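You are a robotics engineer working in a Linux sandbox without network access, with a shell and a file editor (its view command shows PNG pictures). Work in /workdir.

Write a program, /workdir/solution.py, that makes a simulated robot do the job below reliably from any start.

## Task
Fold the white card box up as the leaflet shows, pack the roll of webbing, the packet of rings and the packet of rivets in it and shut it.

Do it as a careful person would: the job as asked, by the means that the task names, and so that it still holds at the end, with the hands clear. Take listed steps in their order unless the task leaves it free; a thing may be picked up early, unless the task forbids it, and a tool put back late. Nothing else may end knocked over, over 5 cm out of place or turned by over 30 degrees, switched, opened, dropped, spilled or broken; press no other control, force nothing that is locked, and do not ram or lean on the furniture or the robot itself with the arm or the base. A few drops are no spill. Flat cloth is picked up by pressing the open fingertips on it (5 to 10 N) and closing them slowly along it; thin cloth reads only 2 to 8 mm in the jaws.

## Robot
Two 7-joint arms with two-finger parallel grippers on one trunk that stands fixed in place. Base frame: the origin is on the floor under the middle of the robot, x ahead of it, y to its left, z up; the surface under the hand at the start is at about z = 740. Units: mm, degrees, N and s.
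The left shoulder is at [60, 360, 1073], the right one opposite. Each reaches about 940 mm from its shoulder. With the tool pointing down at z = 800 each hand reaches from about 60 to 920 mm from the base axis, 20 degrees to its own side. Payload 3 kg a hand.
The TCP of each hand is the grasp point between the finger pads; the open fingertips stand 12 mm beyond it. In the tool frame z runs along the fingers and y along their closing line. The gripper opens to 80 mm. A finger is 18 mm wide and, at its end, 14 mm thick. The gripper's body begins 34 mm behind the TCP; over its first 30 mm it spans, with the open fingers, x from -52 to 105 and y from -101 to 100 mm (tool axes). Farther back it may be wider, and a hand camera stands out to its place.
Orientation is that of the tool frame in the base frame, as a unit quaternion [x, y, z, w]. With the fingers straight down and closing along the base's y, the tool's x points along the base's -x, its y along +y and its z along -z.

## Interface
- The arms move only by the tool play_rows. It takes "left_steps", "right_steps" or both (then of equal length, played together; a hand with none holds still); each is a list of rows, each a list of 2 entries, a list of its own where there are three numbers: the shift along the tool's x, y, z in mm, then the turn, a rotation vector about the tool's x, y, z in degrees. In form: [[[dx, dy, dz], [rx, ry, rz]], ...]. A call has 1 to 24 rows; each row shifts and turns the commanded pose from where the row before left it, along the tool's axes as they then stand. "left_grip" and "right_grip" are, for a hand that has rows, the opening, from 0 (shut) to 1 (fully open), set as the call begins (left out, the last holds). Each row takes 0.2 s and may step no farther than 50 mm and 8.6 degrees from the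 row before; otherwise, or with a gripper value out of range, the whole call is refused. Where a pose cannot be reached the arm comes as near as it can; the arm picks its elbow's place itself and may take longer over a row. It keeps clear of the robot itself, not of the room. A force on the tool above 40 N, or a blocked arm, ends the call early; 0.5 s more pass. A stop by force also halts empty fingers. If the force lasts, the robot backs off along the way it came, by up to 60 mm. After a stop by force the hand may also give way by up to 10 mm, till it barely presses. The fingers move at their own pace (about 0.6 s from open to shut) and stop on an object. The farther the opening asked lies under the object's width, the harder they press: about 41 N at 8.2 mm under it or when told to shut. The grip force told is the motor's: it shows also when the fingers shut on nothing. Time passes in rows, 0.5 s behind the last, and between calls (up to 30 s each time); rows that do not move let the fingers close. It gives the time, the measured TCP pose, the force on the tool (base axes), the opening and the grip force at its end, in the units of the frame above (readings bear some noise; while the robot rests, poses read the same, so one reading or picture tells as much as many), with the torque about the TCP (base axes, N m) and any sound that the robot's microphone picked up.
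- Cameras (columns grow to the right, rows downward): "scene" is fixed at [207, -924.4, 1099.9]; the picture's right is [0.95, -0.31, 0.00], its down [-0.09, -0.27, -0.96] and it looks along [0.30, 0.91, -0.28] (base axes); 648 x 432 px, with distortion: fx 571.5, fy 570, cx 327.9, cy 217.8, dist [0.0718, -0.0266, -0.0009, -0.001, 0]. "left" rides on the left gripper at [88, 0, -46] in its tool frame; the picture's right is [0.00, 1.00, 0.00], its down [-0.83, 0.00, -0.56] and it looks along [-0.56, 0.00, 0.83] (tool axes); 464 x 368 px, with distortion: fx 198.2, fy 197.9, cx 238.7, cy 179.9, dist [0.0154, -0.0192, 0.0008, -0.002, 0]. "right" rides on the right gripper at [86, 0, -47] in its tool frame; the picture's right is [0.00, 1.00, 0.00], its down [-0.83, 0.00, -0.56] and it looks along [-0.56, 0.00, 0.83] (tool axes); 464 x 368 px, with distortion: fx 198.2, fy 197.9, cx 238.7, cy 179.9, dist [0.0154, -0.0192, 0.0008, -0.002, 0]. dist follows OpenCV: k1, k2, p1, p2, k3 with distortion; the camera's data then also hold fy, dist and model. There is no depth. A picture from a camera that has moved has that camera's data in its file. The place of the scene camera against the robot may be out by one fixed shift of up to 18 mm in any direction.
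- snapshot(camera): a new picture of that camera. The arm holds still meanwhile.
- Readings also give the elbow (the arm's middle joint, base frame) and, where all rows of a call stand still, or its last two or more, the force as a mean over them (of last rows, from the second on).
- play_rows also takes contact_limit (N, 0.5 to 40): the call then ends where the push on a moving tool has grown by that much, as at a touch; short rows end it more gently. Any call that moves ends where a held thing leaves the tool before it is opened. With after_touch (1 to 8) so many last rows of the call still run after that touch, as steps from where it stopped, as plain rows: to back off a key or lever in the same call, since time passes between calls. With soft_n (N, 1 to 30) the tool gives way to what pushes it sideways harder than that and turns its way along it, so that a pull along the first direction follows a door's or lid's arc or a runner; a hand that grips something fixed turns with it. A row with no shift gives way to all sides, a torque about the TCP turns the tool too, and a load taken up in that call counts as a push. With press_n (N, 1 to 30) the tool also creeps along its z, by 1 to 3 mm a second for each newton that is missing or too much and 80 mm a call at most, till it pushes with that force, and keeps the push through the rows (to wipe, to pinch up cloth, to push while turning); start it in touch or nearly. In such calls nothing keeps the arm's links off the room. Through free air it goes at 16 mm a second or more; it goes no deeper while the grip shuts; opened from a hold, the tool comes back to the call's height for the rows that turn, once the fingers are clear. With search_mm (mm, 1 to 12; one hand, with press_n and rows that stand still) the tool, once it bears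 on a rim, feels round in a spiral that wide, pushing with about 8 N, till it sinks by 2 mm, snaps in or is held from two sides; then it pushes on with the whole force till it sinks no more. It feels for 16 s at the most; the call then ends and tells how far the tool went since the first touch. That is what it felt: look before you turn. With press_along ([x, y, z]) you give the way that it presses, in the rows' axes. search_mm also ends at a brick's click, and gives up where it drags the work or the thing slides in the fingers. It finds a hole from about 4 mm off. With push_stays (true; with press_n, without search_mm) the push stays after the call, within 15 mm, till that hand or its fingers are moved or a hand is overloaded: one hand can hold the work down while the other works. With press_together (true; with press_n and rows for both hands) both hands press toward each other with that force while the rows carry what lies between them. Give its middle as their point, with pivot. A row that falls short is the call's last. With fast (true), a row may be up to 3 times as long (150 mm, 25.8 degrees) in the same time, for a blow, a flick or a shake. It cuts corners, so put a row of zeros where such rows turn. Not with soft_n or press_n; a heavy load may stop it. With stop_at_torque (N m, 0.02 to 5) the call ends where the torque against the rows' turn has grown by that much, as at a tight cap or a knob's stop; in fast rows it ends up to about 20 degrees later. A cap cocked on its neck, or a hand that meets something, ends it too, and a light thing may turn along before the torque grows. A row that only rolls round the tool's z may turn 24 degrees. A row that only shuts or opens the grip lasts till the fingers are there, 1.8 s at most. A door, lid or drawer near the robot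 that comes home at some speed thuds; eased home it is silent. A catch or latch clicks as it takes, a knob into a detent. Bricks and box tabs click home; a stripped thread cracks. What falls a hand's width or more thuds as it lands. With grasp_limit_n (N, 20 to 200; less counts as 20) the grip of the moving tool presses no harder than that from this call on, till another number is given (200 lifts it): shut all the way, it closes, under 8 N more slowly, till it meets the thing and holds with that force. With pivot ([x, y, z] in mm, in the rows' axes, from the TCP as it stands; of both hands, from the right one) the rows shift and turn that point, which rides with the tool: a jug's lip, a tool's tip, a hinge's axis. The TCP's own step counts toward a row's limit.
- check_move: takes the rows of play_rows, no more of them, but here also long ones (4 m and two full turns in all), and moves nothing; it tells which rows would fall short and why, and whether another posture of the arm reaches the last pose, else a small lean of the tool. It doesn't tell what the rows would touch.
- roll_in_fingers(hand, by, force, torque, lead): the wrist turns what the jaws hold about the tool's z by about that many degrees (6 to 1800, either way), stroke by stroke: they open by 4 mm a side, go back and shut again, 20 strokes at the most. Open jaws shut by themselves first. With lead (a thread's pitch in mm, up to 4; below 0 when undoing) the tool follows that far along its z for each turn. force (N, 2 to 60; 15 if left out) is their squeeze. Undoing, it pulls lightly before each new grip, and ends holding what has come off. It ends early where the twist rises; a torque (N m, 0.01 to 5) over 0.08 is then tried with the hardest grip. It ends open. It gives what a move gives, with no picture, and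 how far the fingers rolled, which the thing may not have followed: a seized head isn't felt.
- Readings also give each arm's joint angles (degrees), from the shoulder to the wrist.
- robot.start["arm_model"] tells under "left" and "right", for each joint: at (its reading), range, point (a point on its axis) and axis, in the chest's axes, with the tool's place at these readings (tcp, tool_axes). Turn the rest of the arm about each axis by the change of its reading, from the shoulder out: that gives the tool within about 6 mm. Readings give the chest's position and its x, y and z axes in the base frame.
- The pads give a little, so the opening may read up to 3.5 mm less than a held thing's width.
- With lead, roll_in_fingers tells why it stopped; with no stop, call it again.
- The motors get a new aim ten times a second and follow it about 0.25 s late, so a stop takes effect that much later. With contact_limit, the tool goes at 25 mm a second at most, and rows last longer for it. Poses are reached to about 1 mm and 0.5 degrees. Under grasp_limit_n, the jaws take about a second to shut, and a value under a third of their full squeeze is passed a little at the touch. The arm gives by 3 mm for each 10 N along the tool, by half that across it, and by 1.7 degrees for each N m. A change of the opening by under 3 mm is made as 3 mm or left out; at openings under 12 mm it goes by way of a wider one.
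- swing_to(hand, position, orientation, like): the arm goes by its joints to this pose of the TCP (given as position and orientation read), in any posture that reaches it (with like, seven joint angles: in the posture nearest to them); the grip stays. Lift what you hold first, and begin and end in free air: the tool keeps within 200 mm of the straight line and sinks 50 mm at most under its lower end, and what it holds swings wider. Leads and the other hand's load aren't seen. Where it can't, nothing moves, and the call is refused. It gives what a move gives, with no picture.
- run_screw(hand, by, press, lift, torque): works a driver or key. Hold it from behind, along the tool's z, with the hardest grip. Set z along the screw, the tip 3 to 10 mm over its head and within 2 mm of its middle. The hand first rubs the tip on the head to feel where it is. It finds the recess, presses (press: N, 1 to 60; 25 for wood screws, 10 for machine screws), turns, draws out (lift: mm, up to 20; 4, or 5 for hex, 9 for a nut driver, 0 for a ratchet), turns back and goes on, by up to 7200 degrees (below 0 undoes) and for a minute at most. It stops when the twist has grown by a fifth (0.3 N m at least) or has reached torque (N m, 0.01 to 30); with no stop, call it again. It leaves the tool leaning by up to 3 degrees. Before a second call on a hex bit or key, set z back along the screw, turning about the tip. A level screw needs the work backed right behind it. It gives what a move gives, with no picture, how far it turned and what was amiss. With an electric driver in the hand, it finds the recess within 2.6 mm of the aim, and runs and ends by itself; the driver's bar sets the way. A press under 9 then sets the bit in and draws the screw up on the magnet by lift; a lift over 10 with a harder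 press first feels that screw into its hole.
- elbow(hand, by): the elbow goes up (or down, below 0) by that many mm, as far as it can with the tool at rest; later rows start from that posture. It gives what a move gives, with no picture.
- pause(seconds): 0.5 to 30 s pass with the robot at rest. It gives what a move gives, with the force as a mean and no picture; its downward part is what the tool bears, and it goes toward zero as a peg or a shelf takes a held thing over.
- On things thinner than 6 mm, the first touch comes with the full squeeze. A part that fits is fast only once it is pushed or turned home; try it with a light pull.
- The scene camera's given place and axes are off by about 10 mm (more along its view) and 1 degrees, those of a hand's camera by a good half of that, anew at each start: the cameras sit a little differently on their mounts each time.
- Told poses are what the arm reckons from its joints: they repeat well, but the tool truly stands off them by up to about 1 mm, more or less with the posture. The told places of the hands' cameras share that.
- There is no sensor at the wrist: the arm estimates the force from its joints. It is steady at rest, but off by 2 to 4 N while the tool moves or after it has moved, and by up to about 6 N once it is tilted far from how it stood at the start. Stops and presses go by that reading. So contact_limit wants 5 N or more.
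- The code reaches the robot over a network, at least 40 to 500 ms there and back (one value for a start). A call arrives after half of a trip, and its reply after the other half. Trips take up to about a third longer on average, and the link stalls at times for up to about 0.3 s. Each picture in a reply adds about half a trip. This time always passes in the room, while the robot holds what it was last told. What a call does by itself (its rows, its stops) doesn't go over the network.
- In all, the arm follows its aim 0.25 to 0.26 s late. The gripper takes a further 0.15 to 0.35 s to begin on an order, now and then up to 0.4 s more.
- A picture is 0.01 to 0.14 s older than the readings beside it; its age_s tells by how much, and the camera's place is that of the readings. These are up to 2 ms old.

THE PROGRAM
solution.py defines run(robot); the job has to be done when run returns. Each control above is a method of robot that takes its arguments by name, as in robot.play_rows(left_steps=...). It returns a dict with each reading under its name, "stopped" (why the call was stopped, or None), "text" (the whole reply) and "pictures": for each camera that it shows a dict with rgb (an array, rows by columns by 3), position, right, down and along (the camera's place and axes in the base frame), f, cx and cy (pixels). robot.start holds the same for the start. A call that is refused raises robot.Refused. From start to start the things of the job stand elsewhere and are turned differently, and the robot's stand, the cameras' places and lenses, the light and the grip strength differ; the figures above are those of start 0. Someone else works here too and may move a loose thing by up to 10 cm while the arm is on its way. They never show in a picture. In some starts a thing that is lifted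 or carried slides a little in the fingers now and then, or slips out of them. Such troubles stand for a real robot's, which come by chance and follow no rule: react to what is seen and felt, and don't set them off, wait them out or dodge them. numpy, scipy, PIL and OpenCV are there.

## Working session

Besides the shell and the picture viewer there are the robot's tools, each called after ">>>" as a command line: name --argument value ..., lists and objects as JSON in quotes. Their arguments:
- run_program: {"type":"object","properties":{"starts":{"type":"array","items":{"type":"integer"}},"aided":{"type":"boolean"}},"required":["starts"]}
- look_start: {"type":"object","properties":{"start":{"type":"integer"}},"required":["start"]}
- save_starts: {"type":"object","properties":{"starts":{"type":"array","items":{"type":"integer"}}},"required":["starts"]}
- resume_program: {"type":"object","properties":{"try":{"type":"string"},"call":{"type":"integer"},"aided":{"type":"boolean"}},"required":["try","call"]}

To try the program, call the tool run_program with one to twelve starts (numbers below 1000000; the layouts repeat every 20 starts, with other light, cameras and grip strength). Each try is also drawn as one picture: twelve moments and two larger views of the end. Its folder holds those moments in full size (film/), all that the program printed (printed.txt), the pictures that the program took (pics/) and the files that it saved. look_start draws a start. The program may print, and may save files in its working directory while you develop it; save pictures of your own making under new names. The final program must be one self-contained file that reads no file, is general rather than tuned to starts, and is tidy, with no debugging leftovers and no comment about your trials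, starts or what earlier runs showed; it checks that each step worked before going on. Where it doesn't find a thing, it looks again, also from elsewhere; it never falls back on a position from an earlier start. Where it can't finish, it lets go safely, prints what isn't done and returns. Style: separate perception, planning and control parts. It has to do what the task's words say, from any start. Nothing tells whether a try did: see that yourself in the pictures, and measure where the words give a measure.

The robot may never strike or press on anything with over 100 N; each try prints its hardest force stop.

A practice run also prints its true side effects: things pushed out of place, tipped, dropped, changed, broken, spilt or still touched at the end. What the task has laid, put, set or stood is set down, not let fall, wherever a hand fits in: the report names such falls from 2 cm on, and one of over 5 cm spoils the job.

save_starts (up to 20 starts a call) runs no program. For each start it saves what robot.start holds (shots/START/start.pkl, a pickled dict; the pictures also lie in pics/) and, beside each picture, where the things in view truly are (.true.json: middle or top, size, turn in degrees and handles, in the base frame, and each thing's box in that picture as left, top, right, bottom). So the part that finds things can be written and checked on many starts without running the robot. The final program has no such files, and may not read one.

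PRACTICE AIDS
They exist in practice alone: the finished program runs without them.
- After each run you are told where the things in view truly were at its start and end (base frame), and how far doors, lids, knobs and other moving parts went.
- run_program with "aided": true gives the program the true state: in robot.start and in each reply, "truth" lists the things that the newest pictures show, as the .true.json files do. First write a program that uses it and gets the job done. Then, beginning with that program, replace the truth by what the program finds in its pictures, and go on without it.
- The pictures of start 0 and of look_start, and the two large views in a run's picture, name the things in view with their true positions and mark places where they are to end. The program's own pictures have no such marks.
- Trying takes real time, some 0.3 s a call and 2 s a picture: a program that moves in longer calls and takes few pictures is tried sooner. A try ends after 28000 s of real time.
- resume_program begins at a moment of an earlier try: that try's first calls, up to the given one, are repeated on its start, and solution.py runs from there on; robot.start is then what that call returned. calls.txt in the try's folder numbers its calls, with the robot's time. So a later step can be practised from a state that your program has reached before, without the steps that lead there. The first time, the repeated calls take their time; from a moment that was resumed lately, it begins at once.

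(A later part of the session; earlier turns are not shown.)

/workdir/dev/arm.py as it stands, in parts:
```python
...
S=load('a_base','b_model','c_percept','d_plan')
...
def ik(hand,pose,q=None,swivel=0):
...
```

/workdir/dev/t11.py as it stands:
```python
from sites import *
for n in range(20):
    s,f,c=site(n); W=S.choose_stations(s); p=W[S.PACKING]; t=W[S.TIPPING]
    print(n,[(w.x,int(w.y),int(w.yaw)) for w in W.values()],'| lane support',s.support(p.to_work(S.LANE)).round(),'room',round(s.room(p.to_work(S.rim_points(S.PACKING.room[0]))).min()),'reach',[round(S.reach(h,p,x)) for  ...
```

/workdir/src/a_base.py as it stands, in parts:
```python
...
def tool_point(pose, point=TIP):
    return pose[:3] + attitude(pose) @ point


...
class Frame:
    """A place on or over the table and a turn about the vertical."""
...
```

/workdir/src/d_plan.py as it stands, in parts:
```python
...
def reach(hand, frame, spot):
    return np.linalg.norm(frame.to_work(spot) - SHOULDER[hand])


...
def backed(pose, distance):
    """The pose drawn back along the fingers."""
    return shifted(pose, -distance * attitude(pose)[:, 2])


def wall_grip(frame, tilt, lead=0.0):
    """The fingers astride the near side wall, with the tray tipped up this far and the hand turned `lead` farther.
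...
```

```bash
cd /workdir/dev; python3 t11.py; cd ..; grep -v -e straighten -e '  ->' runs/122_start28/log.txt | tail -60; cat dev/arm.py | head -80
```

```text
0 [(470, -105, -10), (470, -105, -10), (445, -105, -5), (470, -105, -10), (505, -105, -10)] | lane support [90. 31.] room 21 reach [359, 698, 418] [380, 784]
1 [(440, -105, -5), (375, -105, -5), (345, -105, -10), (440, -105, -5), (465, -105, -10)] | lane support [150.  91.] room 29 reach [320, 671, 378] [354, 750]
2 [(500, -105, -10), (500, -105, -10), (455, -105, -10), (480, -105, -10), (500, -105, -10)] | lane support [85. 26.] room 121 reach [354, 694, 413] [389, 789]
3 [(485, -105, -5), (485, -105, -5), (440, -105, -5), (485, -105, -5), (510, -105, -10)] | lane support [91. 36.] room 45 reach [364, 701, 422] [391, 771]
4 [(465, -105, -10), (465, -105, -10), (420, -105, -10), (465, -105, -10), (465, -105, -10)] | lane support [98. 39.] room 98 reach [320, 671, 378] [376, 782]
5 [(405, -105, -10), (375, -105, -10), (345, -105, -5), (405, -105, -10), (460, -105, -10)] | lane support [145.  86.] room 29 reach [315, 667, 373] [329, 754]
6 [(425, -105, -5), (380, -105, -10), (345, -105, -10), (425, -105, -5), (435, -105, -10)] | lane support [120.  61.] room 17 reach [290, 651, 349] [342, 744]
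7 [(550, -105, -10), (550, -105, -10), (505, -105, -10), (505, -120, -10), (550, -105, -10)] | lane support [87. 28.] room 114 reach [403, 730, 462] [402, 790]
8 [(535, -105, -10), (495, -105, -10), (490, -105, -5), (505, -120, -10), (560, -105, -10)] | lane support [97. 38.] room 77 reach [413, 737, 472] [402, 790]
9 [(450, -105, -10), (370, -105, -10), (375, -105, -10), (450, -105, -10), (450, -105, -10)] | lane support [135.  76.] room 81 reach [305, 661, 363] [364, 775]
10 [(460, -105, -5), (400, -105, -10), (365, -105, -10), (460, -105, -5), (490, -105, -10)] | lane support [175. 116.] room 30 reach [344, 687, 403] [370, 759]
11 [(460, -105, -5), (395, -105, -5), (395, -105, -5), (460, -105, -5), (480, -105, -10)] | lane support [117.  58.] room 27 reach [334, 681, 393] [370, 759]
12 [(500, -105, -10), (500, -105, -10), (460, -105, -10), (480, -105, -10), (500, -105, -10)] | lane support [81. 26.] room 118 reach [354, 694, 413] [389, 789]
13 [(475, -105, -10), (430, -105, -10), (410, -105, -10), (475, -105, -10), (475, -105, -10)] | lane support [108.  49.] room 97 reach [329, 677, 388] [384, 787]
14 [(465, -105, -5), (410, -105, -10), (395, -105, -5), (465, -105, -5), (490, -105, -10)] | lane support [123.  64.] room 28 reach [344, 687, 403] [374, 761]
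15 [(480, -105, -10), (480, -105, -10), (445, -105, -10), (480, -105, -10), (510, -105, -10)] | lane support [95. 36.] room 46 reach [364, 701, 422] [389, 789]
16 [(415, -105, -5), (415, -105, -5), (350, -105, -10), (415, -105, -5), (425, -105, -10)] | lane support [110.  51.] room 15 reach [280, 645, 339] [334, 740]
17 [(500, -105, -10), (500, -105, -10), (460, -105, -10), (480, -105, -10), (500, -105, -10)] | lane support [85. 26.] room 56 reach [354, 694, 413] [389, 789]
18 [(445, -105, -10), (415, -105, -10), (395, -105, -5), (445, -105, -10), (495, -105, -10)] | lane support [128.  69.] room 29 reach [349, 691, 408] [360, 772]
19 [(590, -140, -10), (585, -105, -5), (585, -225, -5), (605, -165, -5), (655, -70, -10)] | lane support [92. 37.] room 94 reach [505, 788, 571] [474, 787]
[144] inspect t=333 box 495.9 -104.7 -10.9 err -1.1 1.3 0.1 | est fs=86 fbe=88 | true fbe=88
[144] == turning the near front ear in
[148] approach 0.96 [ 0.5 -2.3  0. ] -0.1
[151] held           fw 0.1 r -0.3 iw 0.3 tab -111.0 1.6 s 90 86 tilt 0 bw -0.0 l None gap 79.9 2.7 g 34.8 clicks 0 r lag[ 0.1 -0.1  0.1] F[ 0.3 -0.6 -0.5]
[154] free           fw 0.1 r -0.3 iw 0.3 tab -111.0 1.6 s 90 86 tilt 0 bw 0.0 l None gap 79.9 43.9 g 0.0 clicks 0 r lag[ 0.3 -0.6  0.1] F[ 0.7 -0.1  0.3]
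[160] approach 0.83 [-0.6 -2.9  0. ] -0.5
[174] track 0.98
[174] inspect t=398 box 538.6 -105.3 -10.4 err -1.4 0.7 -0.4 | est ns=86 nfe=88 | true nfe=88 ns=87
[174] == turning the near back ear in
[178] approach 0.93 [ 1.3 -1.   0. ] -0.0
[192] track 0.97
[192] inspect t=442 box 537.8 -106.0 -10.3 err -1.2 1.0 -0.3 | est ns=86 nbe=87 | true nbe=86
[192] == locking the front wall
[196] approach 0.72 [ 1.2 -2.9  0. ] -0.3
[203] bite inner wall dz -0.38 z 0.9 then 0.6 resisted 3.1
[204]    left 4.2
[209] reached        fw 3.8 r 9.5 iw 28.9 tab -97.0 42.0 s 86 86 tilt 2 bw 1.9 l 0.0 gap 70.0 56.1 g 0.8 clicks 0 l lag[2.4 1.6 7.6] F[-1.2  4.3 16.2] r lag[ 0.6 -0.   0.1] F[ 0.3 -0.7  1.1]
[213] held           fw 12.1 r 19.7 iw 59.1 tab -55.0 68.8 s 86 0 tilt 0 bw -0.0 l 0.1 gap 70.0 2.7 g 34.6 clicks 0 l lag[2.5 1.8 7.6] F[-4.1  8.2 17. ] r lag[-0.2 -2.9  0.8] F[  0.6 -10.8   2.6]
[216] lifted         fw 90.5 r 3.8 iw 13.9 tab 17.5 109.7 s 86 86 tilt 4 bw 3.6 l 0.1 gap 70.0 2.7 g 35.4 clicks 0 l lag[2.3 1.3 7.5] F[-3.9  6.7 16.9] r lag[ 0.6 -0.5 -0.1] F[ 3.  -5.9  1.5]
[219] back           fw 61.4 r 7.8 iw 32.1 tab -16.5 104.7 s 86 0 tilt 2 bw 1.5 l 0.1 gap 70.0 2.7 g 35.2 clicks 0 l lag[2.5 0.4 7.5] F[-3.7  5.1 17.3] r lag[ 0.4  1.2 -0.1] F[ 1.4 -0.2  0.3]
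[222] free           fw 50.3 r 8.0 iw 31.1 tab -36.8 99.6 s 86 0 tilt 0 bw -0.0 l 0.1 gap 70.0 55.8 g 0.1 clicks 0 l lag[2.5 0.2 7.6] F[-2.6  4.4 16. ] r lag[-0.1  0.5  0.1] F[ 0.7 -1.5  0.7]
[227] rolled         fw 90.8 r 51.1 iw 60.3 tab 55.3 36.7 s 86 86 tilt 0 bw -0.0 l 0.1 gap 70.0 55.4 g 0.0 clicks 0 l lag[2.5 0.  7.5] F[-3.3  4.7 18.1] r lag[1.1 0.9 3.3] F[ 0.4 -1.5  7.5]
[235] pinched        fw 90.5 r 62.4 iw 116.9 tab 6.9 2.6 s 88 88 tilt 0 bw -0.0 l 0.0 gap 70.0 8.8 g 20.5 clicks 0 l lag[3.  0.8 7.5] F[-1.4  6.5 17.5] r lag[ 0.6 -5.6  9.9] F[ -7.9 -17.6  27.8]
[239] pinch 8        fw 90.5 r 59.5 iw 118.8 tab 7.6 2.9 s 88 88 tilt 0 bw -0.0 l 0.3 gap 70.0 9.9 g 8.7 clicks 0 l lag[3.  1.3 7.3] F[-2.7  7.9 18.4] r lag[ 0.7 -4.9  4.5] F[  0.  -15.3  13.6]
[245] pinch 7        fw 90.5 r 59.8 iw 119.6 tab 6.6 2.9 s 88 88 tilt 0 bw -0.0 l 0.1 gap 70.0 8.8 g 13.2 clicks 0 l lag[3.  1.  7.4] F[-0.5  3.3 18. ] r lag[ 1.  -2.   2.9] F[ 1.4 -5.3  7.1]
[249] latch pre      fw 90.5 r 61.1 iw 118.5 tab 6.5 2.7 s 88 88 tilt 0 bw -0.0 l 0.1 gap 70.0 9.2 g 13.8 clicks 0 l lag[3.  1.1 7.4] F[ 0.4  2.8 17.2] r lag[ 3.2 -0.  10.3] F[-1.  -1.9 24.4]
[251] latch open     fw 90.5 r 68.8 iw 109.1 tab 8.5 1.9 s 88 88 tilt 0 bw -0.0 l 0.1 gap 70.0 11.2 g 3.2 clicks 0 l lag[2.9 1.  7.4] F[ 0.3  2.9 17.5] r lag[ 3.5  1.4 10.5] F[ 2.4 -0.7 24.8]
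[253] latch shut     fw 90.0 r 70.2 iw 109.8 tab 6.6 1.8 s 88 88 tilt 0 bw -0.0 l 0.1 gap 70.0 9.2 g 15.0 clicks 0 l lag[2.9 0.9 7.4] F[ 0.2  3.  17.6] r lag[ 2.8 -0.3  9.7] F[-0.4 -4.  23.4]
[256] latch pre      fw 90.0 r 70.6 iw 109.5 tab 6.5 1.7 s 88 88 tilt 0 bw -0.0 l 0.1 gap 70.0 9.2 g 14.5 clicks 0 l lag[2.9 0.9 7.4] F[ 0.6  3.  17.5] r lag[ 3.3 -0.1 11.5] F[ 0.3 -4.7 27.8]
[258] latch open     fw 90.4 r 84.3 iw 95.6 tab 7.0 0.0 s 89 89 tilt 0 bw -0.0 l 0.1 gap 70.0 10.2 g 0.0 clicks 2 l lag[2.9 0.8 7.4] F[ 0.   2.6 17.3] r lag[ 3.8  1.3 10.8] F[ 2.9 -0.3 23.8]
[272] track 0.68
[272] inspect t=585 box 542.1 -108.6 -10.7 err 1.1 0.4 0.3 | est fw=90 r=80 iw=100 | true r=84 fs=89 ffe=90 iw=95 fw=90 nfe=90 ns=89
[272] == raising the back wall
[276] approach 0.89 [-2.6 -2.   0. ] -0.6
[279] held           fw 89.5 r 84.1 iw 95.0 tab 7.8 0.2 s 89 89 tilt 0 bw 0.0 l None gap 70.0 2.7 g 35.1 clicks 2 r lag[0.1 0.1 0.8] F[ 0.5 -0.5  0.4]
[282] free           fw 89.5 r 84.1 iw 95.0 tab 7.8 0.2 s 90 89 tilt 0 bw -0.1 l None gap 70.0 43.5 g 0.1 clicks 2 r lag[-0.1 -0.3  0.8] F[ 0.1 -1.3  0.3]
[288] approach 0.95 [-0.3 -1.4  0. ] -0.4
[291] held           fw 89.5 r 84.1 iw 95.0 tab 7.8 0.2 s 90 89 tilt 0 bw 0.0 l None gap 70.0 2.7 g 34.8 clicks 2 r lag[-0.4  0.5  0.5] F[ 0.8 -0.2  0.9]
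[295] tipped         fw 89.5 r 84.1 iw 95.0 tab 7.8 0.2 s 90 89 tilt 36 bw 28.4 l None gap 70.0 1.7 g 35.1 clicks 2 r lag[-0.2  0.2  2.7] F[-0.9 -2.8 -1.6]
[299] tipped         fw 89.5 r 84.1 iw 95.1 tab 7.7 0.2 s 90 89 tilt 15 bw 12.0 l None gap 70.0 1.7 g 35.1 clicks 2 r lag[-0.3 -0.3  3.3] F[ 0.5 -1.6  0. ]
[302] tipped         fw 89.5 r 84.0 iw 95.1 tab 7.8 0.2 s 90 89 tilt 41 bw 35.7 l None gap 70.0 1.7 g 35.7 clicks 2 r lag[-0.1 -1.1  2.8] F[-1.4 -1.2  0.8]
[306] tipped         fw 89.5 r 84.0 iw 95.2 tab 7.7 0.2 s 90 89 tilt 16 bw 12.6 l None gap 70.0 1.7 g 35.3 clicks 2 r lag[-1.1 -2.3  2.9] F[ 1.4 -1.5 -0.3]
[308] free           fw 89.5 r 84.0 iw 95.2 tab 7.7 0.2 s 90 89 tilt 0 bw 10.5 l None gap 70.0 43.9 g 0.0 clicks 2 r lag[-0.7 -2.   3.3] F[ 0.5 -2.2  1. ]
[315] track 0.91
[315] inspect t=705 box 505.5 -80.3 -10.8 err -1.5 -0.3 0.2 | est b=0 bw=10 | true bw=10
[319] approach 0.98 [ 1.  -1.4  0. ] -0.1
[322] held           fw 89.5 r 84.0 iw 95.2 tab 7.7 0.2 s 90 89 tilt 0 bw 10.5 l None gap 70.0 2.7 g 34.2 clicks 2 r lag[-0.   0.4 -0. ] F[-0.2 -0.9  0.4]
[329] free           fw nan r 84.0 iw 95.2 tab nan nan s 90 0 tilt 0 bw 31.6 l -0.7 gap 70.0 43.9 g 0.0 clicks 2 r lag[-0.1  0.1 -0.1] F[-0.1 -1.7 -0.6]
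[338] track 0.92
[338] inspect t=754 box 507.4 -75.4 -11.0 err 2.4 -1.4 -0.0 | est bw=31 | true bw=31 nbe=88
[342] approach 0.92 [-2.3  0.1  0. ] -0.2
[345] held           fw 89.5 r 84.0 iw 95.2 tab 7.7 0.2 s 90 89 tilt 0 bw 31.1 l -0.9 gap 70.0 2.7 g 34.3 clicks 2 r lag[-0.4  0.   0.2] F[-0.6  0.1  0.6]
[352] free           fw nan r 83.9 iw 95.2 tab nan nan s 90 89 tilt 0 bw 33.3 l -0.7 gap 70.0 43.9 g 0.2 clicks 2 r lag[0.  0.1 0. ] F[-1.8 -2.2 -0.6]
[361] track 0.95
[361] inspect t=803 box 510.5 -68.9 -11.0 err 2.5 -0.9 -0.0 | est bw=33 | true bw=33
[365] approach 0.94 [-2.5 -0.4  0. ] -0.1
[368] held           fw 89.5 r 83.9 iw 95.2 tab 7.8 0.2 s 90 89 tilt 0 bw 33.2 l -0.8 gap 70.0 2.7 g 35.1 clicks 2 r lag[-0.2  0.4 -0.3] F[-0.9 -0.3  0.2]
[375] free           fw nan r 83.9 iw 95.3 tab nan nan s 90 89 tilt 0 bw 33.8 l -0.6 gap 70.0 43.9 g 0.0 clicks 2 r lag[-0.1 -0.3  0.1] F[-0.3 -1.6 -1.3]
[384] track 0.93
[384] inspect t=850 box 513.7 -62.5 -11.1 err 1.7 -0.5 -0.1 | est bw=34 | true 
"""offline arm model: IK with upright elbow, rough link shapes"""
import sys,pickle,numpy as np
sys.path.insert(0,'/workdir/dev')
from pt import load
from scipy.optimize import least_squares
from scipy.spatial import cKDTree
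S=load('a_base','b_model','c_percept','d_plan')
AM=pickle.load(open('/workdir/shots/0/start.pkl','rb'))['arm_model']['right']
AX=np.array(AM['axis']); AX/=np.linalg.norm(AX,axis=1)[:,None]; PT=np.array(AM['point'])+[0,0,333]; Q0=np.array(AM['at']); RG=np.array(AM['range'])
TCP=np.array(AM['tcp'])+[0,0,333]; TA=np.array(AM['tool_axes']).T
def rod(a,t):
    K=np.array([[0,-a[2],a[1]],[a[2],0,-a[0]],[-a[1],a[0],0]]); return np.eye(3)+np.sin(t)*K+(1-np.cos(t))*K@K
def fk(q):
    R=np.eye(3); t=np.zeros(3); out=[]
    for a,p,d in zip(AX,PT,np.radians(q-Q0)):
        r=rod(a,d); t=R@(p-r@p)+t; R=R@r; out.append((R,t))
    return out
def M(pose): return pose*[1,-1,1,-1,1,-1]+[0,0,0,360,0,0]
def ik(hand,pose,q=None,swivel=0):
    if hand=='left': pose=M(pose)
    A=S.attitude(pose)
    def f(q):
        o=fk(q); R,t=o[6]; E=o[2][0]@PT[3]+o[2][1]-PT[0]; W=o[4][0]@PT[5]+o[4][1]-PT[0]
        n=np.array([-W[1],W[0],0])/np.hypot(*W[:2]); D=(R@TA)@A.T
        return np.r_[R@TCP+t-pose[:3],200*(D-np.eye(3)).ravel(),.02*(E@n+swivel)]
    if q is None:
        b=S.bearing(pose[:2]-PT[0,:2]); q=np.array([b,25,0,125,0,30,np.clip(b-(pose[3]-180),-200,110)])
    else: q=np.r_[q[:6],np.clip(S.bearing(pose[:2]-PT[0,:2])-(pose[3]-180),-200,110)]
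    r=least_squares(f,np.clip(q,RG[:,0]+2.1,RG[:,1]-2.1),bounds=(RG[:,0]+2,RG[:,1]-2),xtol=1e-4,ftol=1e-4,max_nfev=40)
    return r.x,np.linalg.norm(r.fun[:-1])
def cyl(c,a,r,l0,l1,d=7):
    a=S.unit(a); u=S.unit(np.cross(a,[.3,.5,.8])); v=np.cross(a,u); P=[]
    for rr,ls in [(r,np.linspace(l0,l1,int(abs(l1-l0)/d)+2))]+[(x,(l0,l1)) for x in np.arange(0.1,r,d)]:
        th=np.linspace(0,2*np.pi,int(6.3*rr/d)+1,endpoint=False)
        for l in ls: P.append(c+l*a+rr*(np.outer(np.cos(th),u)+np.outer(np.sin(th),v)))
    return np.vstack(P)
def boxp(c,A,lo,hi,d=7):
    g=np.stack(np.meshgrid(*[np.linspace(a,b,int((b-a)/d)+2) for a,b in zip(lo,hi)],indexing='ij'),-1).reshape(-1,3)
    return c+g[((g==lo)|(g==hi)).any(1)]@A.T
W=PT[5]; y6=AX[5]; z5=AX[4]; x5=np.cross(y6,z5)
L5=np.vstack([cyl(W,y6,50,45,115),cyl(W,y6,35,115,128),boxp(W,np.c_[x5,y6,z5],[-35,60,-150],[35,112,0]),boxp(W,np.c_[x5,y6,z5],[-40,30,-220],[40,85,-150]),cyl(W,z5,55,-330,-200)])
L6=np.vstack([cyl(W,y6,48,-50,45),cyl(PT[6],AX[6],44,-189,-55)])
HAND=np.vstack([cyl(PT[6],AX[6],44,-55,0),boxp(TCP,TA,[-32,-101,-100],[32,101,-34]),boxp(TCP,TA,[32,-20,-70],[105,20,-34]),boxp(TCP,TA,[-52,-20,-64],[-32,20,-34])])
def shape(hand,q):
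    o=fk(q); P=[L@o[k][0].T+o[k][1] for k,L in((4,L5),(5,L6),(6,HAND))]
    return [p*[1,-1,1] for p in P] if hand=='left' else P
def clear(ql,qr):
    a,b=shape('left',ql),shape('right',qr); la=np.concatenate([[k]*len(p) for k,p in zip('56h',a)]); lb=np.concatenate([[k]*len(p) for k,p in zip('56h',b)])
    d,i=cKDTree(np.vstack(a)).query(np.vstack(b),distance_upper_bound=120); k=d.argmin()
    return (d[k],la[i[k]]+lb[k]) if np.isfinite(d[k]) else (120,'--')
if __name__=='__main__':
    ql=np.array([24.9,33.3,11.8,125.1,1.0,28.2,-132.9]); qr=np.array([29.1,16.8,17.8,153.4,-14.4,14.0,-42.1])
    for q in(ql,qr): R,t=fk(q)[6]; print(R@TCP+t)
    print(clear(ql,qr),clear(ql,np.array([31.8,16.9,15.7,153.6,-12.4,13.5,-43.3])))
    f=S.Frame(440,-10,12.5); c=S.NEAR_SIDE.swapped(); q1,e=ik('left',c.holder.over(f,0)); print(q1,e)
    for p in S.plan_bite(c,f.carry(c.hinge))[0][::3]: q2,e=ik('right',p); print(q2,round(e,1),clear(q1,q2))
```

```bash
cd /workdir/dev; cat > t12.py <<'E'
from arm import *
print(PT.round(), RG)
def wrist(p): 
    w=S.tool_point(p,np.array([0,0,-207.])); return np.linalg.norm(w-[60,-360,333])
for f in (S.Frame(505,-120,-10),S.Frame(505,-105,-10),S.Frame(507,-75,-11),S.Frame(480,-105,-10),S.Frame(480,-90,-10),S.Frame(505,-140,-5),S.Frame(505,-140,0),S.Frame(605,-165,-5),S.Frame(605,-195,-5)):
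    out=[]
    q=None
    for t,l in((0,0),(44,9),(70,9),(92,0),(91,9)):
        p=S.wall_grip(f,t,l); q,e=ik('right',p,q); out.append((round(wrist(p)),round(e,1),round(q[3])))
    p=S.backed(S.wall_grip(f,44,9),45); q,e=ik('right',p,q); out.append((round(wrist(p)),round(e,1),round(q[3])))
    print(f,round(S.reach('right',f,(-92,415))),out)
E
python3 t12.py; cd ..; grep -n -i -e stretch -e short runs/122_start28/calls.txt | head; grep -i -e stretch runs/122_start28/printed.txt | head -5 | cut -c1-300; ls runs/122_start28 | head -30
```

```text
[[  60. -360.  333.]
 [  60. -360.  333.]
 [ -28. -365.  637.]
 [  51. -354.  659.]
 [ 419. -305.  531.]
 [ 419. -305.  531.]
 [ 506. -294.  424.]] [[-164.  164.]
 [ -99.   99.]
 [-164.  164.]
 [   6.  174.]
 [-164.  164.]
 [ -33.  179.]
 [-209.  119.]]
Frame(x=505, y=-120, yaw=-10, z=0.0) 790 [(394, np.float64(0.0), 153), (569, np.float64(0.0), 119), (671, np.float64(0.0), 86), (738, np.float64(0.0), 53), (744, np.float64(0.0), 44), (593, np.float64(0.0), 113)]
Frame(x=505, y=-105, yaw=-10, z=0.0) 802 [(401, np.float64(0.0), 152), (580, np.float64(0.0), 117), (683, np.float64(0.0), 82), (750, np.float64(0.0), 43), (756, np.float64(0.5), 27), (605, np.float64(141.2), 8)]
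Frame(x=507, y=-75, yaw=-11, z=0.0) 833 [(418, np.float64(0.0), 150), (606, np.float64(0.0), 110), (712, np.float64(0.0), 71), (779, np.float64(18.4), 27), (785, np.float64(27.7), 27), (632, np.float64(117.8), 8)]
Frame(x=480, y=-105, yaw=-10, z=0.0) 789 [(380, np.float64(0.0), 154), (564, np.float64(0.0), 120), (669, np.float64(0.0), 87), (736, np.float64(0.0), 53), (742, np.float64(0.0), 43), (589, np.float64(0.0), 113)]
Frame(x=480, y=-90, yaw=-10, z=0.0) 802 [(388, np.float64(0.0), 154), (575, np.float64(0.0), 117), (681, np.float64(0.0), 83), (749, np.float64(0.0), 42), (755, np.float64(1.9), 27), (601, np.float64(143.6), 8)]
Frame(x=505, y=-140, yaw=-5, z=0.0) 750 [(387, np.float64(0.0), 154), (539, np.float64(0.1), 126), (637, np.float64(0.0), 97), (702, np.float64(0.0), 73), (709, np.float64(0.0), 67), (562, np.float64(0.0), 120)]
Frame(x=505, y=-140, yaw=0, z=0.0) 727 [(390, np.float64(0.0), 154), (524, np.float64(0.1), 129), (618, np.float64(0.0), 103), (681, np.float64(0.0), 81), (688, np.float64(0.0), 77), (545, np.float64(0.0), 124)]
Frame(x=605, y=-165, yaw=-5, z=0.0) 787 [(471, np.float64(0.0), 141), (596, np.float64(0.0), 113), (684, np.float64(0.0), 85), (743, np.float64(0.0), 57), (749, np.float64(0.0), 50), (616, np.float64(0.0), 108)]
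Frame(x=605, y=-195, yaw=-5, z=0.0) 764 [(464, np.float64(0.0), 143), (578, np.float64(0.0), 117), (663, np.float64(0.0), 92), (721, np.float64(0.0), 68), (728, np.float64(0.0), 63), (597, np.float64(0.0), 113)]
[325] STOP ['succeeds', 'tip', 'work'] right hand out of reach, approached as far as the arm can: row 23 (row 23: the arm is stretched; short by 4.0 mm and 1.0 degrees)
[326] STOP ['succeeds', 'tip', 'work'] right hand out of reach, approached as far as the arm can: row 1 (row 1: the arm is stretched; short by 5.0 mm and 1.0 degrees)
[327] STOP ['succeeds', 'tip', 'work'] right hand out of reach, approached as far as the arm can: row 1 (row 1: the arm is stretched; short by 5.0 mm and 1.0 degrees)
[330] STOP ['tip', '__exit__', 'holding_wall'] right hand out of reach, approached as far as the arm can: row 1 (row 1: the arm is stretched; short by 15.0 mm and 0.0 degrees)
raising the back wall: right hand out of reach, approached as far as the arm can: row 1 (row 1: the arm is stretched; short by 15.0 mm and 0.0 degrees)
c020.pkl
c068.pkl
c107.pkl
c125.pkl
c144.pkl
c174.pkl
c192.pkl
c272.pkl
c315.pkl
c338.pkl
c361.pkl
c384.pkl
calls.txt
film
film.png
log.txt
pics
printed.txt
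solution.py
trace.txt
v004.pkl
v005.pkl
v007.pkl
v008.pkl
v011.pkl
v013.pkl
v017.pkl
v019.pkl
v024.pkl
v033.pkl
```

```bash
cd /workdir; for d in runs/12[0-2]_*; do echo "== $d"; sed -n '/== raising the back wall/,/== folding the far wing/p' $d/log.txt | grep -e tipped -e inspect | head -7 | sed -e 's/fw.*tilt/tilt/' | cut -c1-150; done; sed -n '/^\[28[89]\]/,/^\[30[0-9]\]/p' runs/122_start28/trace.txt | cut -c1-250 | head -40
```

```text
== runs/120_start25
[322] tipped         tilt 85 bw 84.9 l -0.0 gap 70.0 2.8 g 23.9 clicks 0 r lag[-0.8 -0.4  3.3] F[-0.9 -1.5  4.9]
[326] tipped         tilt 43 bw 43.2 l -0.1 gap 70.0 2.8 g 24.2 clicks 0 r lag[-0.4 -0.4  2.4] F[-0.7  0.7  0.3]
[329] tipped         tilt 92 bw 89.8 l 2.0 gap 70.0 2.8 g 24.0 clicks 0 r lag[-1.  -2.   2.2] F[ 0.5 -1.9  0.8]
[333] tipped         tilt 45 bw 44.7 l -0.0 gap 70.0 2.8 g 22.9 clicks 0 r lag[-0.9 -2.6  3.1] F[-2.1  0.5 -1.8]
[340] inspect t=656 box 402.8 -105.7 -9.9 err 1.2 1.3 0.1 | est b=37 bw=37 | true r=86 fs=89 iw=93 fw=89 fbe=86 ns=90 bw=39 nbe=87 b=39
== runs/121_start20
[273] tipped         tilt 88 bw 87.8 l -0.1 gap 69.6 2.6 g 28.2 clicks 2 r lag[-0.6  1.3  3.2] F[ 3.8 -0.3 11.5]
[277] tipped         tilt 42 bw 42.2 l None gap 69.6 2.6 g 27.9 clicks 2 r lag[ 0.9 -0.3  1.6] F[ 0.7 -2.2  4.2]
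[280] tipped         tilt 90 bw 90.5 l -0.1 gap 69.6 2.6 g 28.1 clicks 2 r lag[0.1 0.2 2.2] F[ 5.3  0.3 10. ]
[284] tipped         tilt 43 bw 43.2 l None gap 69.6 2.6 g 28.1 clicks 2 r lag[ 0.3 -2.   0.8] F[ 2.8 -2.3 -2.3]
[293] inspect t=641 box 474.7 -101.2 -9.5 err 1.3 0.8 0.5 | est b=39 bw=40 | true ns=91 bw=40 b=40
== runs/121_start22
== runs/121_start23
[263] tipped         tilt 91 bw 86.7 l 4.0 gap 70.1 2.5 g 39.0 clicks 2 r lag[0.3 0.2 2.5] F[-3.1  0.3  2. ]
[267] tipped         tilt 47 bw 47.8 l None gap 70.1 2.5 g 39.1 clicks 2 r lag[ 0.5 -0.3  6.6] F[-3.6 -4.3 15.3]
[270] tipped         tilt 97 bw 89.5 l 7.0 gap 70.1 2.5 g 38.6 clicks 2 r lag[ 0.5 -1.2  2.2] F[-2.3  0.2  2.3]
[274] tipped         tilt 49 bw 49.6 l None gap 70.1 2.5 g 38.8 clicks 2 r lag[ 0.3 -2.3  6.2] F[-2.  -4.3 10.6]
[281] inspect t=635 box 474.9 -117.2 -4.9 err -0.5 1.1 0.1 | est b=37 bw=37 | true bw=38 b=38
== runs/121_start26
[326] tipped         tilt 84 bw 83.8 l -0.0 gap 69.9 2.6 g 21.9 clicks 2 r lag[-0.6 -0.5  3.6] F[ 4.8 -1.5  3.1]
[330] tipped         tilt 42 bw 41.5 l None gap 69.9 3.0 g 21.8 clicks 2 r lag[-0.1 -0.4  2.1] F[ 2.5  0.3 -3.5]
[333] tipped         tilt 91 bw 89.0 l 1.8 gap 69.9 3.0 g 21.4 clicks 2 r lag[-0.5 -1.9  2.4] F[ 3.5 -2.4 -2.1]
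[337] tipped         tilt 44 bw 43.3 l None gap 69.9 3.0 g 21.6 clicks 2 r lag[-0.6 -2.5  3.3] F[ 2.2 -0.8 -3.1]
[344] inspect t=685 box 423.8 -107.4 -4.9 err 1.3 1.0 0.1 | est b=37 bw=38 | true bw=38 b=37
== runs/121_start28
== runs/121_start39
[306] tipped         tilt 87 bw 86.1 l 0.9 gap 70.1 2.6 g 25.1 clicks 2 r lag[-0.4 -0.4  2.8] F[2.7 1.3 3.7]
[310] tipped         tilt 45 bw 44.7 l None gap 70.1 2.6 g 25.4 clicks 2 r lag[-0.2 -0.4  3.7] F[-0.3  1.4  7.7]
[313] tipped         tilt 94 bw 89.8 l 3.8 gap 70.1 2.6 g 25.2 clicks 2 r lag[-0.8 -1.1  2.1] F[3.7 0.9 1.5]
[317] tipped         tilt 46 bw 46.3 l None gap 70.1 2.6 g 25.0 clicks 2 r lag[ 0.1 -2.2  3.2] F[3.2 2.6 3.9]
[324] inspect t=668 box 604.4 -172.2 -4.9 err 1.1 0.0 0.1 | est b=38 bw=39 | true bw=39 b=39
== runs/122_start22
[289] tipped         tilt 90 bw 89.6 l 0.0 gap 70.0 2.5 g 38.6 clicks 2 r lag[0.2 0.2 2.8] F[ 1.  0. -1.]
[293] tipped         tilt 46 bw 45.9 l None gap 70.0 2.5 g 38.1 clicks 2 r lag[ 0.5 -0.7  6.1] F[-3.9 -3.9 12.8]
[296] tipped         tilt 94 bw 90.5 l 3.6 gap 70.0 2.5 g 37.4 clicks 2 r lag[ 0.1 -0.9  3.6] F[-0.5 -3.   1.7]
[300] tipped         tilt 47 bw 47.1 l None gap 70.0 2.5 g 37.9 clicks 2 r lag[-0.5 -2.5  5.3] F[ 1.  -3.5  5.6]
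[309] inspect t=708 box 478.1 -112.3 -10.2 err 0.5 -0.3 -0.2 | est b=39 bw=39 | true bw=39 b=39
== runs/122_start28
[295] tipped         tilt 36 bw 28.4 l None gap 70.0 1.7 g 35.1 clicks 2 r lag[-0.2  0.2  2.7] F[-0.9 -2.8 -1.6]
[299] tipped         tilt 15 bw 12.0 l None gap 70.0 1.7 g 35.1 clicks 2 r lag[-0.3 -0.3  3.3] F[ 0.5 -1.6  0. ]
[302] tipped         tilt 41 bw 35.7 l None gap 70.0 1.7 g 35.7 clicks 2 r lag[-0.1 -1.1  2.8] F[-1.4 -1.2  0.8]
[306] tipped         tilt 16 bw 12.6 l None gap 70.0 1.7 g 35.3 clicks 2 r lag[-1.1 -2.3  2.9] F[ 1.4 -1.5 -0.3]
[315] inspect t=705 box 505.5 -80.3 -10.8 err -1.5 -0.3 0.2 | est b=0 bw=10 | true bw=10
[338] inspect t=754 box 507.4 -75.4 -11.0 err 2.4 -1.4 -0.0 | est bw=31 | true bw=31 nbe=88
[361] inspect t=803 box 510.5 -68.9 -11.0 err 2.5 -0.9 -0.0 | est bw=33 | true bw=33
== runs/122_start29
[341] tipped         tilt 90 bw 87.5 l 3.0 gap 70.0 2.4 g 41.4 clicks 2 r lag[0.4 0.3 3. ] F[-2.3  0.4 -0.7]
[345] tipped         tilt 47 bw 47.2 l -0.3 gap 70.0 2.7 g 41.1 clicks 2 r lag[0.3 0.5 7. ] F[-1.  -2.1 14.1]
[348] tipped         tilt 96 bw 90.1 l 6.0 gap 70.0 2.7 g 41.2 clicks 2 r lag[ 0.2 -1.7  2.3] F[-0.2  0.6 -2. ]
[352] tipped         tilt 48 bw 48.6 l -0.3 gap 70.0 2.7 g 41.9 clicks 2 r lag[-0.5 -2.1  6.1] F[-0.4 -4.4  7.6]
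[361] inspect t=693 box 445.6 -116.6 -10.2 err 1.8 -0.5 -0.2 | est b=38 bw=39 | true bw=39 b=38
== runs/122_start30
[314] tipped         tilt 85 bw 84.6 l -0.0 gap 69.8 2.7 g 21.3 clicks 2 r lag[-0.5  0.   3.2] F[ 0.4 -1.7  4.3]
[318] tipped         tilt 43 bw 43.3 l None gap 69.8 2.7 g 20.7 clicks 2 r lag[ 0.2 -0.4  2.3] F[-0.1 -0.6  0.3]
[321] tipped         tilt 92 bw 89.1 l 2.8 gap 69.8 2.9 g 21.1 clicks 2 r lag[-0.1 -1.3  2.5] F[-0.5 -0.5 -0.1]
[325] tipped         tilt 45 bw 44.8 l None gap 69.8 2.9 g 20.9 clicks 2 r lag[-0.1 -1.9  3.2] F[-1.2  1.3 -2.1]
[334] inspect t=745 box 461.5 -106.6 -4.3 err 0.8 0.7 -0.3 | est b=38 bw=38 | true fbe=88 bw=38 b=38
== runs/122_start31
[282] tipped         tilt 88 bw 87.9 l 0.1 gap 70.0 2.7 g 32.1 clicks 2 r lag[-0.7 -0.   3.2] F[-0.1 -3.7  3.1]
[286] tipped         tilt 45 bw 45.1 l None gap 70.0 2.7 g 32.4 clicks 2 r lag[ 0.2 -0.5  4.5] F[ 0.7 -5.8  8.1]
[289] tipped         tilt 94 bw 90.5 l 3.0 gap 70.0 2.7 g 31.8 clicks 2 r lag[-0.  -1.   2.6] F[-0.2 -3.3  2.6]
[293] tipped         tilt 46 bw 46.2 l None gap 70.0 2.7 g 32.8 clicks 2 r lag[-0.1 -1.9  3.6] F[ 0.5 -3.7 -0.6]
[302] inspect t=625 box 463.6 -108.0 -5.0 err 1.3 1.2 0.0 | est b=39 bw=39 | true bw=40 b=39
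== runs/122_start32
[280] tipped         tilt 85 bw 85.4 l -0.0 gap 69.6 2.9 g 22.0 clicks 2 r lag[0.6 0.3 4.1] F[-1.  -0.3  4.3]
[284] tipped         tilt 44 bw 43.8 l None gap 69.6 2.7 g 21.9 clicks 2 r lag[ 0.2 -0.2  3.7] F[-0.3 -3.   5.8]
[287] tipped         tilt 92 bw 90.3 l 1.9 gap 69.6 2.9 g 22.2 clicks 2 r lag[ 0.4 -1.5  2.8] F[ 0.6 -1.9  0.5]
[291] tipped         tilt 45 bw 45.4 l None gap 69.6 2.9 g 22.0 clicks 2 r lag[-0.3 -2.6  3.7] F[-0.5 -1.4 -1.6]
[300] inspect t=614 box 478.8 -108.2 -9.9 err 0.2 0.8 0.1 | est b=38 bw=38 | true bw=39 b=39
```

```bash
cd /workdir; cat dev/harness.py dev/dl.py dev/d1.py dev/d5.py
```

```text
# ---- development harness
import pickle, time
np.set_printoptions(precision=1, suppress=True, linewidth=200)
AB={'ls':'side','rs':'side','lfe':'front ear','rfe':'front ear','lbe':'back ear','rbe':'back ear','llw':'wing','rlw':'wing','fw':'front wall','wt':'rim','iw':'inner wall','bw':'back wall','l':'lid','lf':'flap'}
class Spy:
    def __init__(s,robot): s.r=robot; s.start=robot.start; s.Refused=robot.Refused; s.n=0; s.T={}; s.fresh={}; s.pic=None; s.note(robot.start); s.log=open('log.txt','w'); s.tr=open('trace.txt','w'); s.old={}
    def note(s,rep):
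        t=rep.get('truth')
        if t:
            s.fresh={x['name']:x for x in (t.get('things',t) if isinstance(t,dict) else t)}; s.T.update(s.fresh)
    def __getattr__(s,k):
        def call(**a):
            rep=getattr(s.r,k)(**a); s.n+=1; s.note(rep)
            if 'left_elbow' in rep:
                import traceback; st=[f.name for f in traceback.extract_stack() if f.name not in('call','_call','_ask','play','move','<lambda>','persist','<module>','run','run_path','_run_code','_run_module_code','_run_module_as_main','succeeds')]
                print(s.n,k,'/'.join(st[-2:]),*[f"| {h[0]} p{np.round(rep[h+'_position']).astype(int)-[0,0,740]} q{np.round(rep[h+'_joint angles']).astype(int)} e{np.round(rep[h+'_elbow']).astype(int)-[0,0,740]}" for h in HANDS],file=s.tr,flush=True)
            if k=='snapshot': s.pic=rep['pictures'][a['camera']]
            if rep.get('stopped') and 'contact_limit' not in a or 'short by' in rep['text']:
                import traceback; st=[f.name for f in traceback.extract_stack() if f.name not in('call','_call','_ask','play','move','<lambda>','persist','<module>','run','run_path','_run_code','_run_module_code','_run_module_as_main')]
                m=re.search(r'.*short by.*',rep['text']); say(f'[{s.n}] STOP',st[-3:],str(rep['stopped'] or m.group())[:140])
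            for l in rep['text'].splitlines():
                if 'leant' in l or 'thud' in l: say(f'[{s.n}]',l)
            return rep
        return call
def say(*a):
    print(*a)
def note(*a):
    print(f'[{SPY.n}]',*a,file=SPY.log,flush=True)
def truth_angles(m):
    out={}
    for n,t in SPY.fresh.items():
        if n.startswith('white card box ') and 'now' in t:
            ab=''.join(w[0] for w in n[15:].split()); name=AB[ab]
            if name in('side','front ear','back ear','wing'): name=part((1 if ab[0]=='r' else -1)*m,name)
            out[name]=t['now']
    if 'tilt' in SPY.fresh.get('white card box',{}): out['base']=SPY.fresh['white card box']['tilt']
    return out
def truth_frame(m):
    t=SPY.fresh.get('white card box')
    a=t and t.get('tilt',0); return t and Frame(t['centre'][0],t['centre'][1]*m,wrap(t['yaw']*m,180)).carry(Frame(0,-86.6*(1-cos(a))))
def short(d): return ' '.join(''.join(w[0] for w in k.split())+{'flap':'p','wing':'g'}.get(k.split()[-1],'')+f'={v:.0f}' for k,v in d.items())
def peek(tag=''):
    if not globals().get('PEEK',1): return
    SPY.snapshot(camera='scene'); a={k:round(v) for k,v in truth_angles(JOB.rig.mirror).items()}; f=truth_frame(JOB.rig.mirror)
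    note('  peek',tag,short({k:v for k,v in a.items() if SPY.old.get(k,0)!=v}),f and f'box {f.x:.0f} {f.y:.0f} {f.yaw:.0f}',*[f'{h[0]} lag{JOB.rig.lag(h)} F{np.array(JOB.rig.reading(h,"wrist_force"))}' for h in HANDS if JOB.rig.aim[h][2]<100]); SPY.old.update(a)
_look=Rig.look
def look(s,hand):
    v=_look(s,hand); a=s.arm(hand)
    pickle.dump(dict(pic=SPY.pic,pose=s.measured(hand),gap=s.gap(hand),mirror=s.mirror,arm=a,mount=s.mounts[a].copy(),truth=SPY.fresh,angles=truth_angles(s.mirror),
                     box=JOB.box and (JOB.box.frame.x,JOB.box.frame.y,JOB.box.frame.yaw,JOB.box.angles)),open(f'v{SPY.n:03d}.pkl','wb'))
    return v
Rig.look=look
_inspect=Job.inspect
def inspect(s,*a,**k):
    before=s.box.angles; old=dict(SPY.old); v=_inspect(s,*a,**k); f=s.box.frame; t=truth_frame(s.rig.mirror); A=truth_angles(s.rig.mirror); SPY.old.update({k:round(v) for k,v in A.items()})
    note(f'inspect t={s.rig.reply["time"]:.0f} box {f.x:.1f} {f.y:.1f} {f.yaw:.1f}',t and f'err {f.x-t.x:.1f} {f.y-t.y:.1f} {f.yaw-t.yaw:.1f}','| est',short({k:v for k,v in s.box.angles.items() if before.get(k)!=v}),'| true',short({k:v for k,v in A.items() if abs(v-old.get(k,0))>1.5}))
    if s.packed: note('    goods',*[f'{g.name[-6:]} {s.box.frame.to_local(p.frame.origin)[:2]} {wrap(p.frame.yaw-f.yaw,180):.0f} h{p.goods.height} m{p.misfit:.1f}' for g,p in s.places.items()])
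    checkpoint(s); return v
Job.inspect=inspect
def checkpoint(s):
    pickle.dump(dict(mirror=s.rig.mirror,mounts=s.rig.mounts,aim=s.rig.aim,packed=[GOODS.index(g) for g in s.packed],box=(s.box.frame.x,s.box.frame.y,s.box.frame.yaw,s.box.angles),
        loose={GOODS.index(g):(v.frame.x,v.frame.y,v.frame.yaw) for g,v in s.places.items()},
        site=s.site and (s.site._room.clip(-120,250).astype(np.float16),s.site._support.clip(-120,250).astype(np.float16))),open(f'c{SPY.n:03d}.pkl','wb'))
def begin(robot):
    global SPY,JOB
    SPY=Spy(robot)
    if 'left_position' not in robot.start: SPY.start=robot.pause(seconds=.5)
    JOB=j=Job(SPY)
    if 'STATE' in globals():
        import base64,zlib; c=pickle.loads(zlib.decompress(base64.b64decode(STATE))); SPY.n=c['n']
        j.rig.mirror=c['mirror']; j.rig.mounts=c['mounts']; j.rig.aim=c['aim']; j.rig.inexact=set(); j.box=Box(Frame(*c['box'][:3]),c['box'][3])
        j.packed={GOODS[i] for i in c.get('packed',[])}
        j.places={GOODS[i]:Sighting(GOODS[i],Frame(*v),1) for i,v in c['loose'].items()}
        j.site=Site.__new__(Site); j.site.map=TableMap([]); j.site._room,j.site._support=[x.astype(float) for x in c['site']]; j.stations=choose_stations(j.site)
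        if 'left_position' not in robot.start: SPY.n+=1
    return j
def fine(tag=''):
    rig=JOB.rig; SPY.snapshot(camera='scene'); a=truth_angles(rig.mirror); f,r,i=[a.get(k,np.nan) for k in('front wall','rim','inner wall')]
    t=51*heading(f)+7*heading(f+r)+53*heading(f+r+i); b=SPY.fresh.get('white card box',{})
    note(f'{tag:14s} fw {f:.1f} r {r:.1f} iw {i:.1f} tab {-t[0]:.1f} {t[1]+1.4:.1f} s {a.get("near side",0):.0f} {a.get("far side",0):.0f} tilt {b.get("tilt")} bw {a.get("back wall")} l {a.get("lid")} gap {rig.gap(LEFT)} {rig.gap(RIGHT)} g {rig.reading(RIGHT,"gripper_force")} clicks {rig.clicks}',
         *[f'{h[0]} lag{rig.lag(h)} F{np.array(rig.reading(h,"wrist_force"))}' for h in HANDS if rig.aim[h][2]<190])
PEEK=0
def run(robot):
    j=begin(robot); plan=steps(j)
    for name,action in plan[globals().get('FIRST',0):]:
        note('==',name); t=time.time()
        try: action()
        except (GiveUp,Trouble) as e: say('END',name,type(e).__name__,e); break
        if name.startswith('finding'): checkpoint(j); f=j.box.frame; note('found',np.array([f.x,f.y,f.yaw]),[(w.x,w.y,w.yaw) for w in j.stations.values()],'mirror',j.rig.mirror)
    else: say('DONE')
    j.withdraw()
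PEEK=0
def run(robot):
    j=begin(robot); plan=steps(j)
    for name,action in plan[globals().get('FIRST',0):globals().get("LAST",19)]:
        note('==',name)
        try: action()
        except (GiveUp,Trouble) as e: say('END',name,type(e).__name__,e); break
    else: say('DONE')
```

```bash
cd /workdir; ls runs/122_start28/pics | sed -n '1,400p' | tr '\n' ' '; echo; sed -n '285,312p' runs/122_start28/calls.txt | cut -c1-260; awk '$1>=286 && $1<=309' runs/122_start28/trace.txt | cut -c1-220; cat dev/vw.py
```

```text
000_left.json 000_left.png 000_right.json 000_right.png 000_scene.json 000_scene.png 004_left.json 004_left.png 005_right.json 005_right.png 008_left.json 008_left.png 009_right.json 009_right.png 013_left.json 013_left.png 016_left.json 016_left.png 021_right.json 021_right.png 024_right.json 024_right.png 031_right.json 031_right.png 043_right.json 043_right.png 045_right.json 045_right.png 048_right.json 048_right.png 053_left.json 053_left.png 089_left.json 089_left.png 094_right.json 094_right.png 097_scene.json 097_scene.png 102_scene.json 102_scene.png 109_left.json 109_left.png 136_right.json 136_right.png 141_left.json 141_left.png 157_right.json 157_right.png 161_right.json 161_right.png 178_right.json 178_right.png 183_right.json 183_right.png 186_scene.json 186_scene.png 189_scene.json 189_scene.png 195_left.json 195_left.png 211_right.json 211_right.png 215_right.json 215_right.png 231_right.json 231_right.png 235_left.json 235_left.png 249_scene.json 249_scene.png 253_scene.json 253_scene.png 256_scene.json 256_scene.png 259_scene.json 259_scene.png 262_scene.json 262_scene.png 267_scene.json 267_scene.png 275_scene.json 275_scene.png 279_scene.json 279_scene.png 285_scene.json 285_scene.png 289_scene.json 289_scene.png 291_scene.json 291_scene.png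 293_scene.json 293_scene.png 296_scene.json 296_scene.png 298_scene.json 298_scene.png 312_right.json 312_right.png 317_right.json 317_right.png 320_scene.json 320_scene.png 323_scene.json 323_scene.png 329_right.json 329_right.png 332_scene.json 332_scene.png 336_scene.json 336_scene.png 340_scene.json 340_scene.png 343_scene.json 343_scene.png 347_scene.json 347_scene.png 349_scene.json 349_scene.png 356_right.json 356_right.png 360_right.json 360_right.png 363_scene.json 363_scene.png 370_scene.json 370_scene.png 379_left.json 379_left.png 383_right.json 383_right.png 386_scene.json 386_scene.png 393_scene.json 393_scene.png 402_left.json 402_left.png 406_right.json 406_right.png 409_scene.json 409_scene.png 416_scene.json 416_scene.png 425_left.json 425_left.png 
285 611.0 s play_rows
286 612.1 s swing_to
287 615.9 s play_rows
288 616.1 s snapshot
289 618.1 s play_rows
290 620.6 s play_rows
291 620.9 s snapshot
292 623.5 s play_rows
293 629.1 s play_rows
294 634.8 s play_rows
295 635.0 s snapshot
296 650.9 s pause
297 656.5 s play_rows
298 657.9 s play_rows
299 658.1 s snapshot
300 664.0 s play_rows
301 665.1 s play_rows
302 665.4 s snapshot
303 681.2 s pause
304 686.8 s play_rows
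305 687.8 s play_rows
306 688.1 s snapshot
307 690.4 s play_rows
308 690.6 s snapshot
309 692.1 s play_rows
310 695.9 s play_rows
311 698.3 s swing_to
312 701.2 s play_rows
286 swing_to straighten/_swing | l p[480 361 212] q[ -2 -11   2 151   1  40  -1] e[ 81 357 659] | r p[ 480 -360  212] q[ -1 -11   1 151   0  40   0] e[  81 -359  659]
287 play_rows approach/travel | l p[480 361 212] q[ -2 -11   2 151   1  40  -1] e[ 81 357 659] | r p[ 403 -166  121] q[ 28  -1   3 160  18  18 -67] e[ 126 -321  650]
289 play_rows __enter__/holding_wall | l p[480 361 212] q[ -2 -11   2 151   1  40  -1] e[ 81 357 659] | r p[ 404 -156   40] q[ 24  17  11 155  31   4 -77] e[ 211 -277  611]
290 play_rows pinching/work | l p[480 361 212] q[ -2 -11   2 151   1  40  -1] e[ 81 357 659] | r p[ 404 -156   40] q[ 24  17  11 155  31   3 -77] e[ 211 -277  611]
292 play_rows raise_back_wall/tip | l p[450 460 341] q[ -6 -26  -8 144  -4  62 -11] e[ -7 364 653] | r p[ 404 -156   40] q[ 24  17  11 155  31   4 -77] e[ 211 -277  611]
293 play_rows tip/work | l p[451 459 341] q[ -6 -26  -8 143  -4  62 -11] e[ -6 364 653] | r p[416 -90 129] q[ 68  21 -24 125 -14  68 -27] e[ 159 -202  601]
294 play_rows tip/work | l p[451 459 341] q[ -6 -26  -8 143  -4  62 -11] e[ -6 364 653] | r p[436  24 143] q[ 70  71 -22  55 -20 133 -37] e[202 -68 366]
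296 pause tip/wait | l p[451 459 341] q[ -6 -26  -8 143  -4  62 -11] e[ -6 364 653] | r p[436  24 143] q[ 70  71 -22  55 -20 133 -37] e[202 -68 366]
297 play_rows tip/work | l p[451 459 341] q[ -6 -26  -8 143  -4  62 -11] e[ -6 364 653] | r p[417 -83 132] q[ 70  28 -23 116 -15  80 -27] e[ 166 -169  576]
298 play_rows tip/work | l p[451 459 341] q[ -6 -26  -8 143  -4  62 -11] e[ -6 364 653] | r p[415 -95 125] q[ 69  24 -23 122 -16  73 -26] e[ 163 -187  590]
300 play_rows tip/work | l p[451 459 341] q[ -6 -26  -8 143  -4  62 -11] e[ -6 364 653] | r p[434  10 143] q[ 70  70 -22  58 -22 134 -38] e[198 -66 369]
301 play_rows tip/work | l p[451 459 341] q[ -6 -26  -8 143  -4  62 -11] e[ -6 364 653] | r p[436  20 142] q[ 70  77 -23  48 -25 140 -42] e[204 -67 331]
303 pause tip/wait | l p[451 459 341] q[ -6 -26  -8 143  -4  62 -11] e[ -6 364 653] | r p[436  20 141] q[ 70  77 -23  48 -25 140 -42] e[204 -67 330]
304 play_rows tip/work | l p[451 459 342] q[ -6 -26  -8 143  -4  62 -11] e[ -6 364 653] | r p[416 -89 130] q[ 69  27 -23 118 -16  79 -26] e[ 165 -174  580]
305 play_rows tip/work | l p[451 459 341] q[ -6 -26  -8 143  -4  62 -11] e[ -6 364 653] | r p[415 -93 128] q[ 69  26 -23 120 -16  76 -26] e[ 164 -181  586]
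307 play_rows pinching/grip | l p[451 459 341] q[ -6 -26  -8 143  -4  62 -11] e[ -6 364 653] | r p[416 -93 128] q[ 69  25 -23 120 -16  76 -26] e[ 164 -182  586]
309 play_rows __exit__/holding_wall | l p[451 459 341] q[ -6 -26  -8 143  -4  62 -11] e[ -6 364 653] | r p[422 -61 160] q[ 69  26 -22 114 -15  82 -27] e[ 162 -179  585]
import sys,pickle,numpy as np
from PIL import Image
# usage: vw.py out scale cols file[:x0,y0,x1,y1] ...
out,sc,cols=sys.argv[1],float(sys.argv[2]),int(sys.argv[3]); ims=[]
for a in sys.argv[4:]:
    f,*c=a.split(':')
    im=Image.fromarray(pickle.load(open(f,'rb'))[0]['rgb']) if f.endswith('.pkl') else Image.open(f).convert('RGB')
    if c: im=im.crop(tuple(map(int,c[0].split(','))))
    ims.append(im.resize((int(im.width*sc),int(im.height*sc)),Image.LANCZOS))
W=max(i.width for i in ims);H=max(i.height for i in ims)
G=Image.new('RGB',(W*cols,H*((len(ims)+cols-1)//cols)))
for k,i in enumerate(ims): G.paste(i,(k%cols*W,k//cols*H))
G.save('/workdir/view/'+out+'.png')
```

```bash
cd /workdir; p=runs/122_start28/pics; python dev/vw.py a 1.2 2 $p/332_scene.png:120,60,648,400 $p/336_scene.png:120,60,648,400 $p/340_scene.png:120,60,648,400 $p/349_scene.png:120,60,648,400; sed -n '329,337p' runs/122_start28/calls.txt
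```

```text
329 737.3 s snapshot
330 738.7 s play_rows
331 739.9 s play_rows
332 740.9 s swing_to
333 745.2 s play_rows
334 748.2 s swing_to
335 750.4 s play_rows
336 751.4 s swing_to
337 754.5 s play_rows
```

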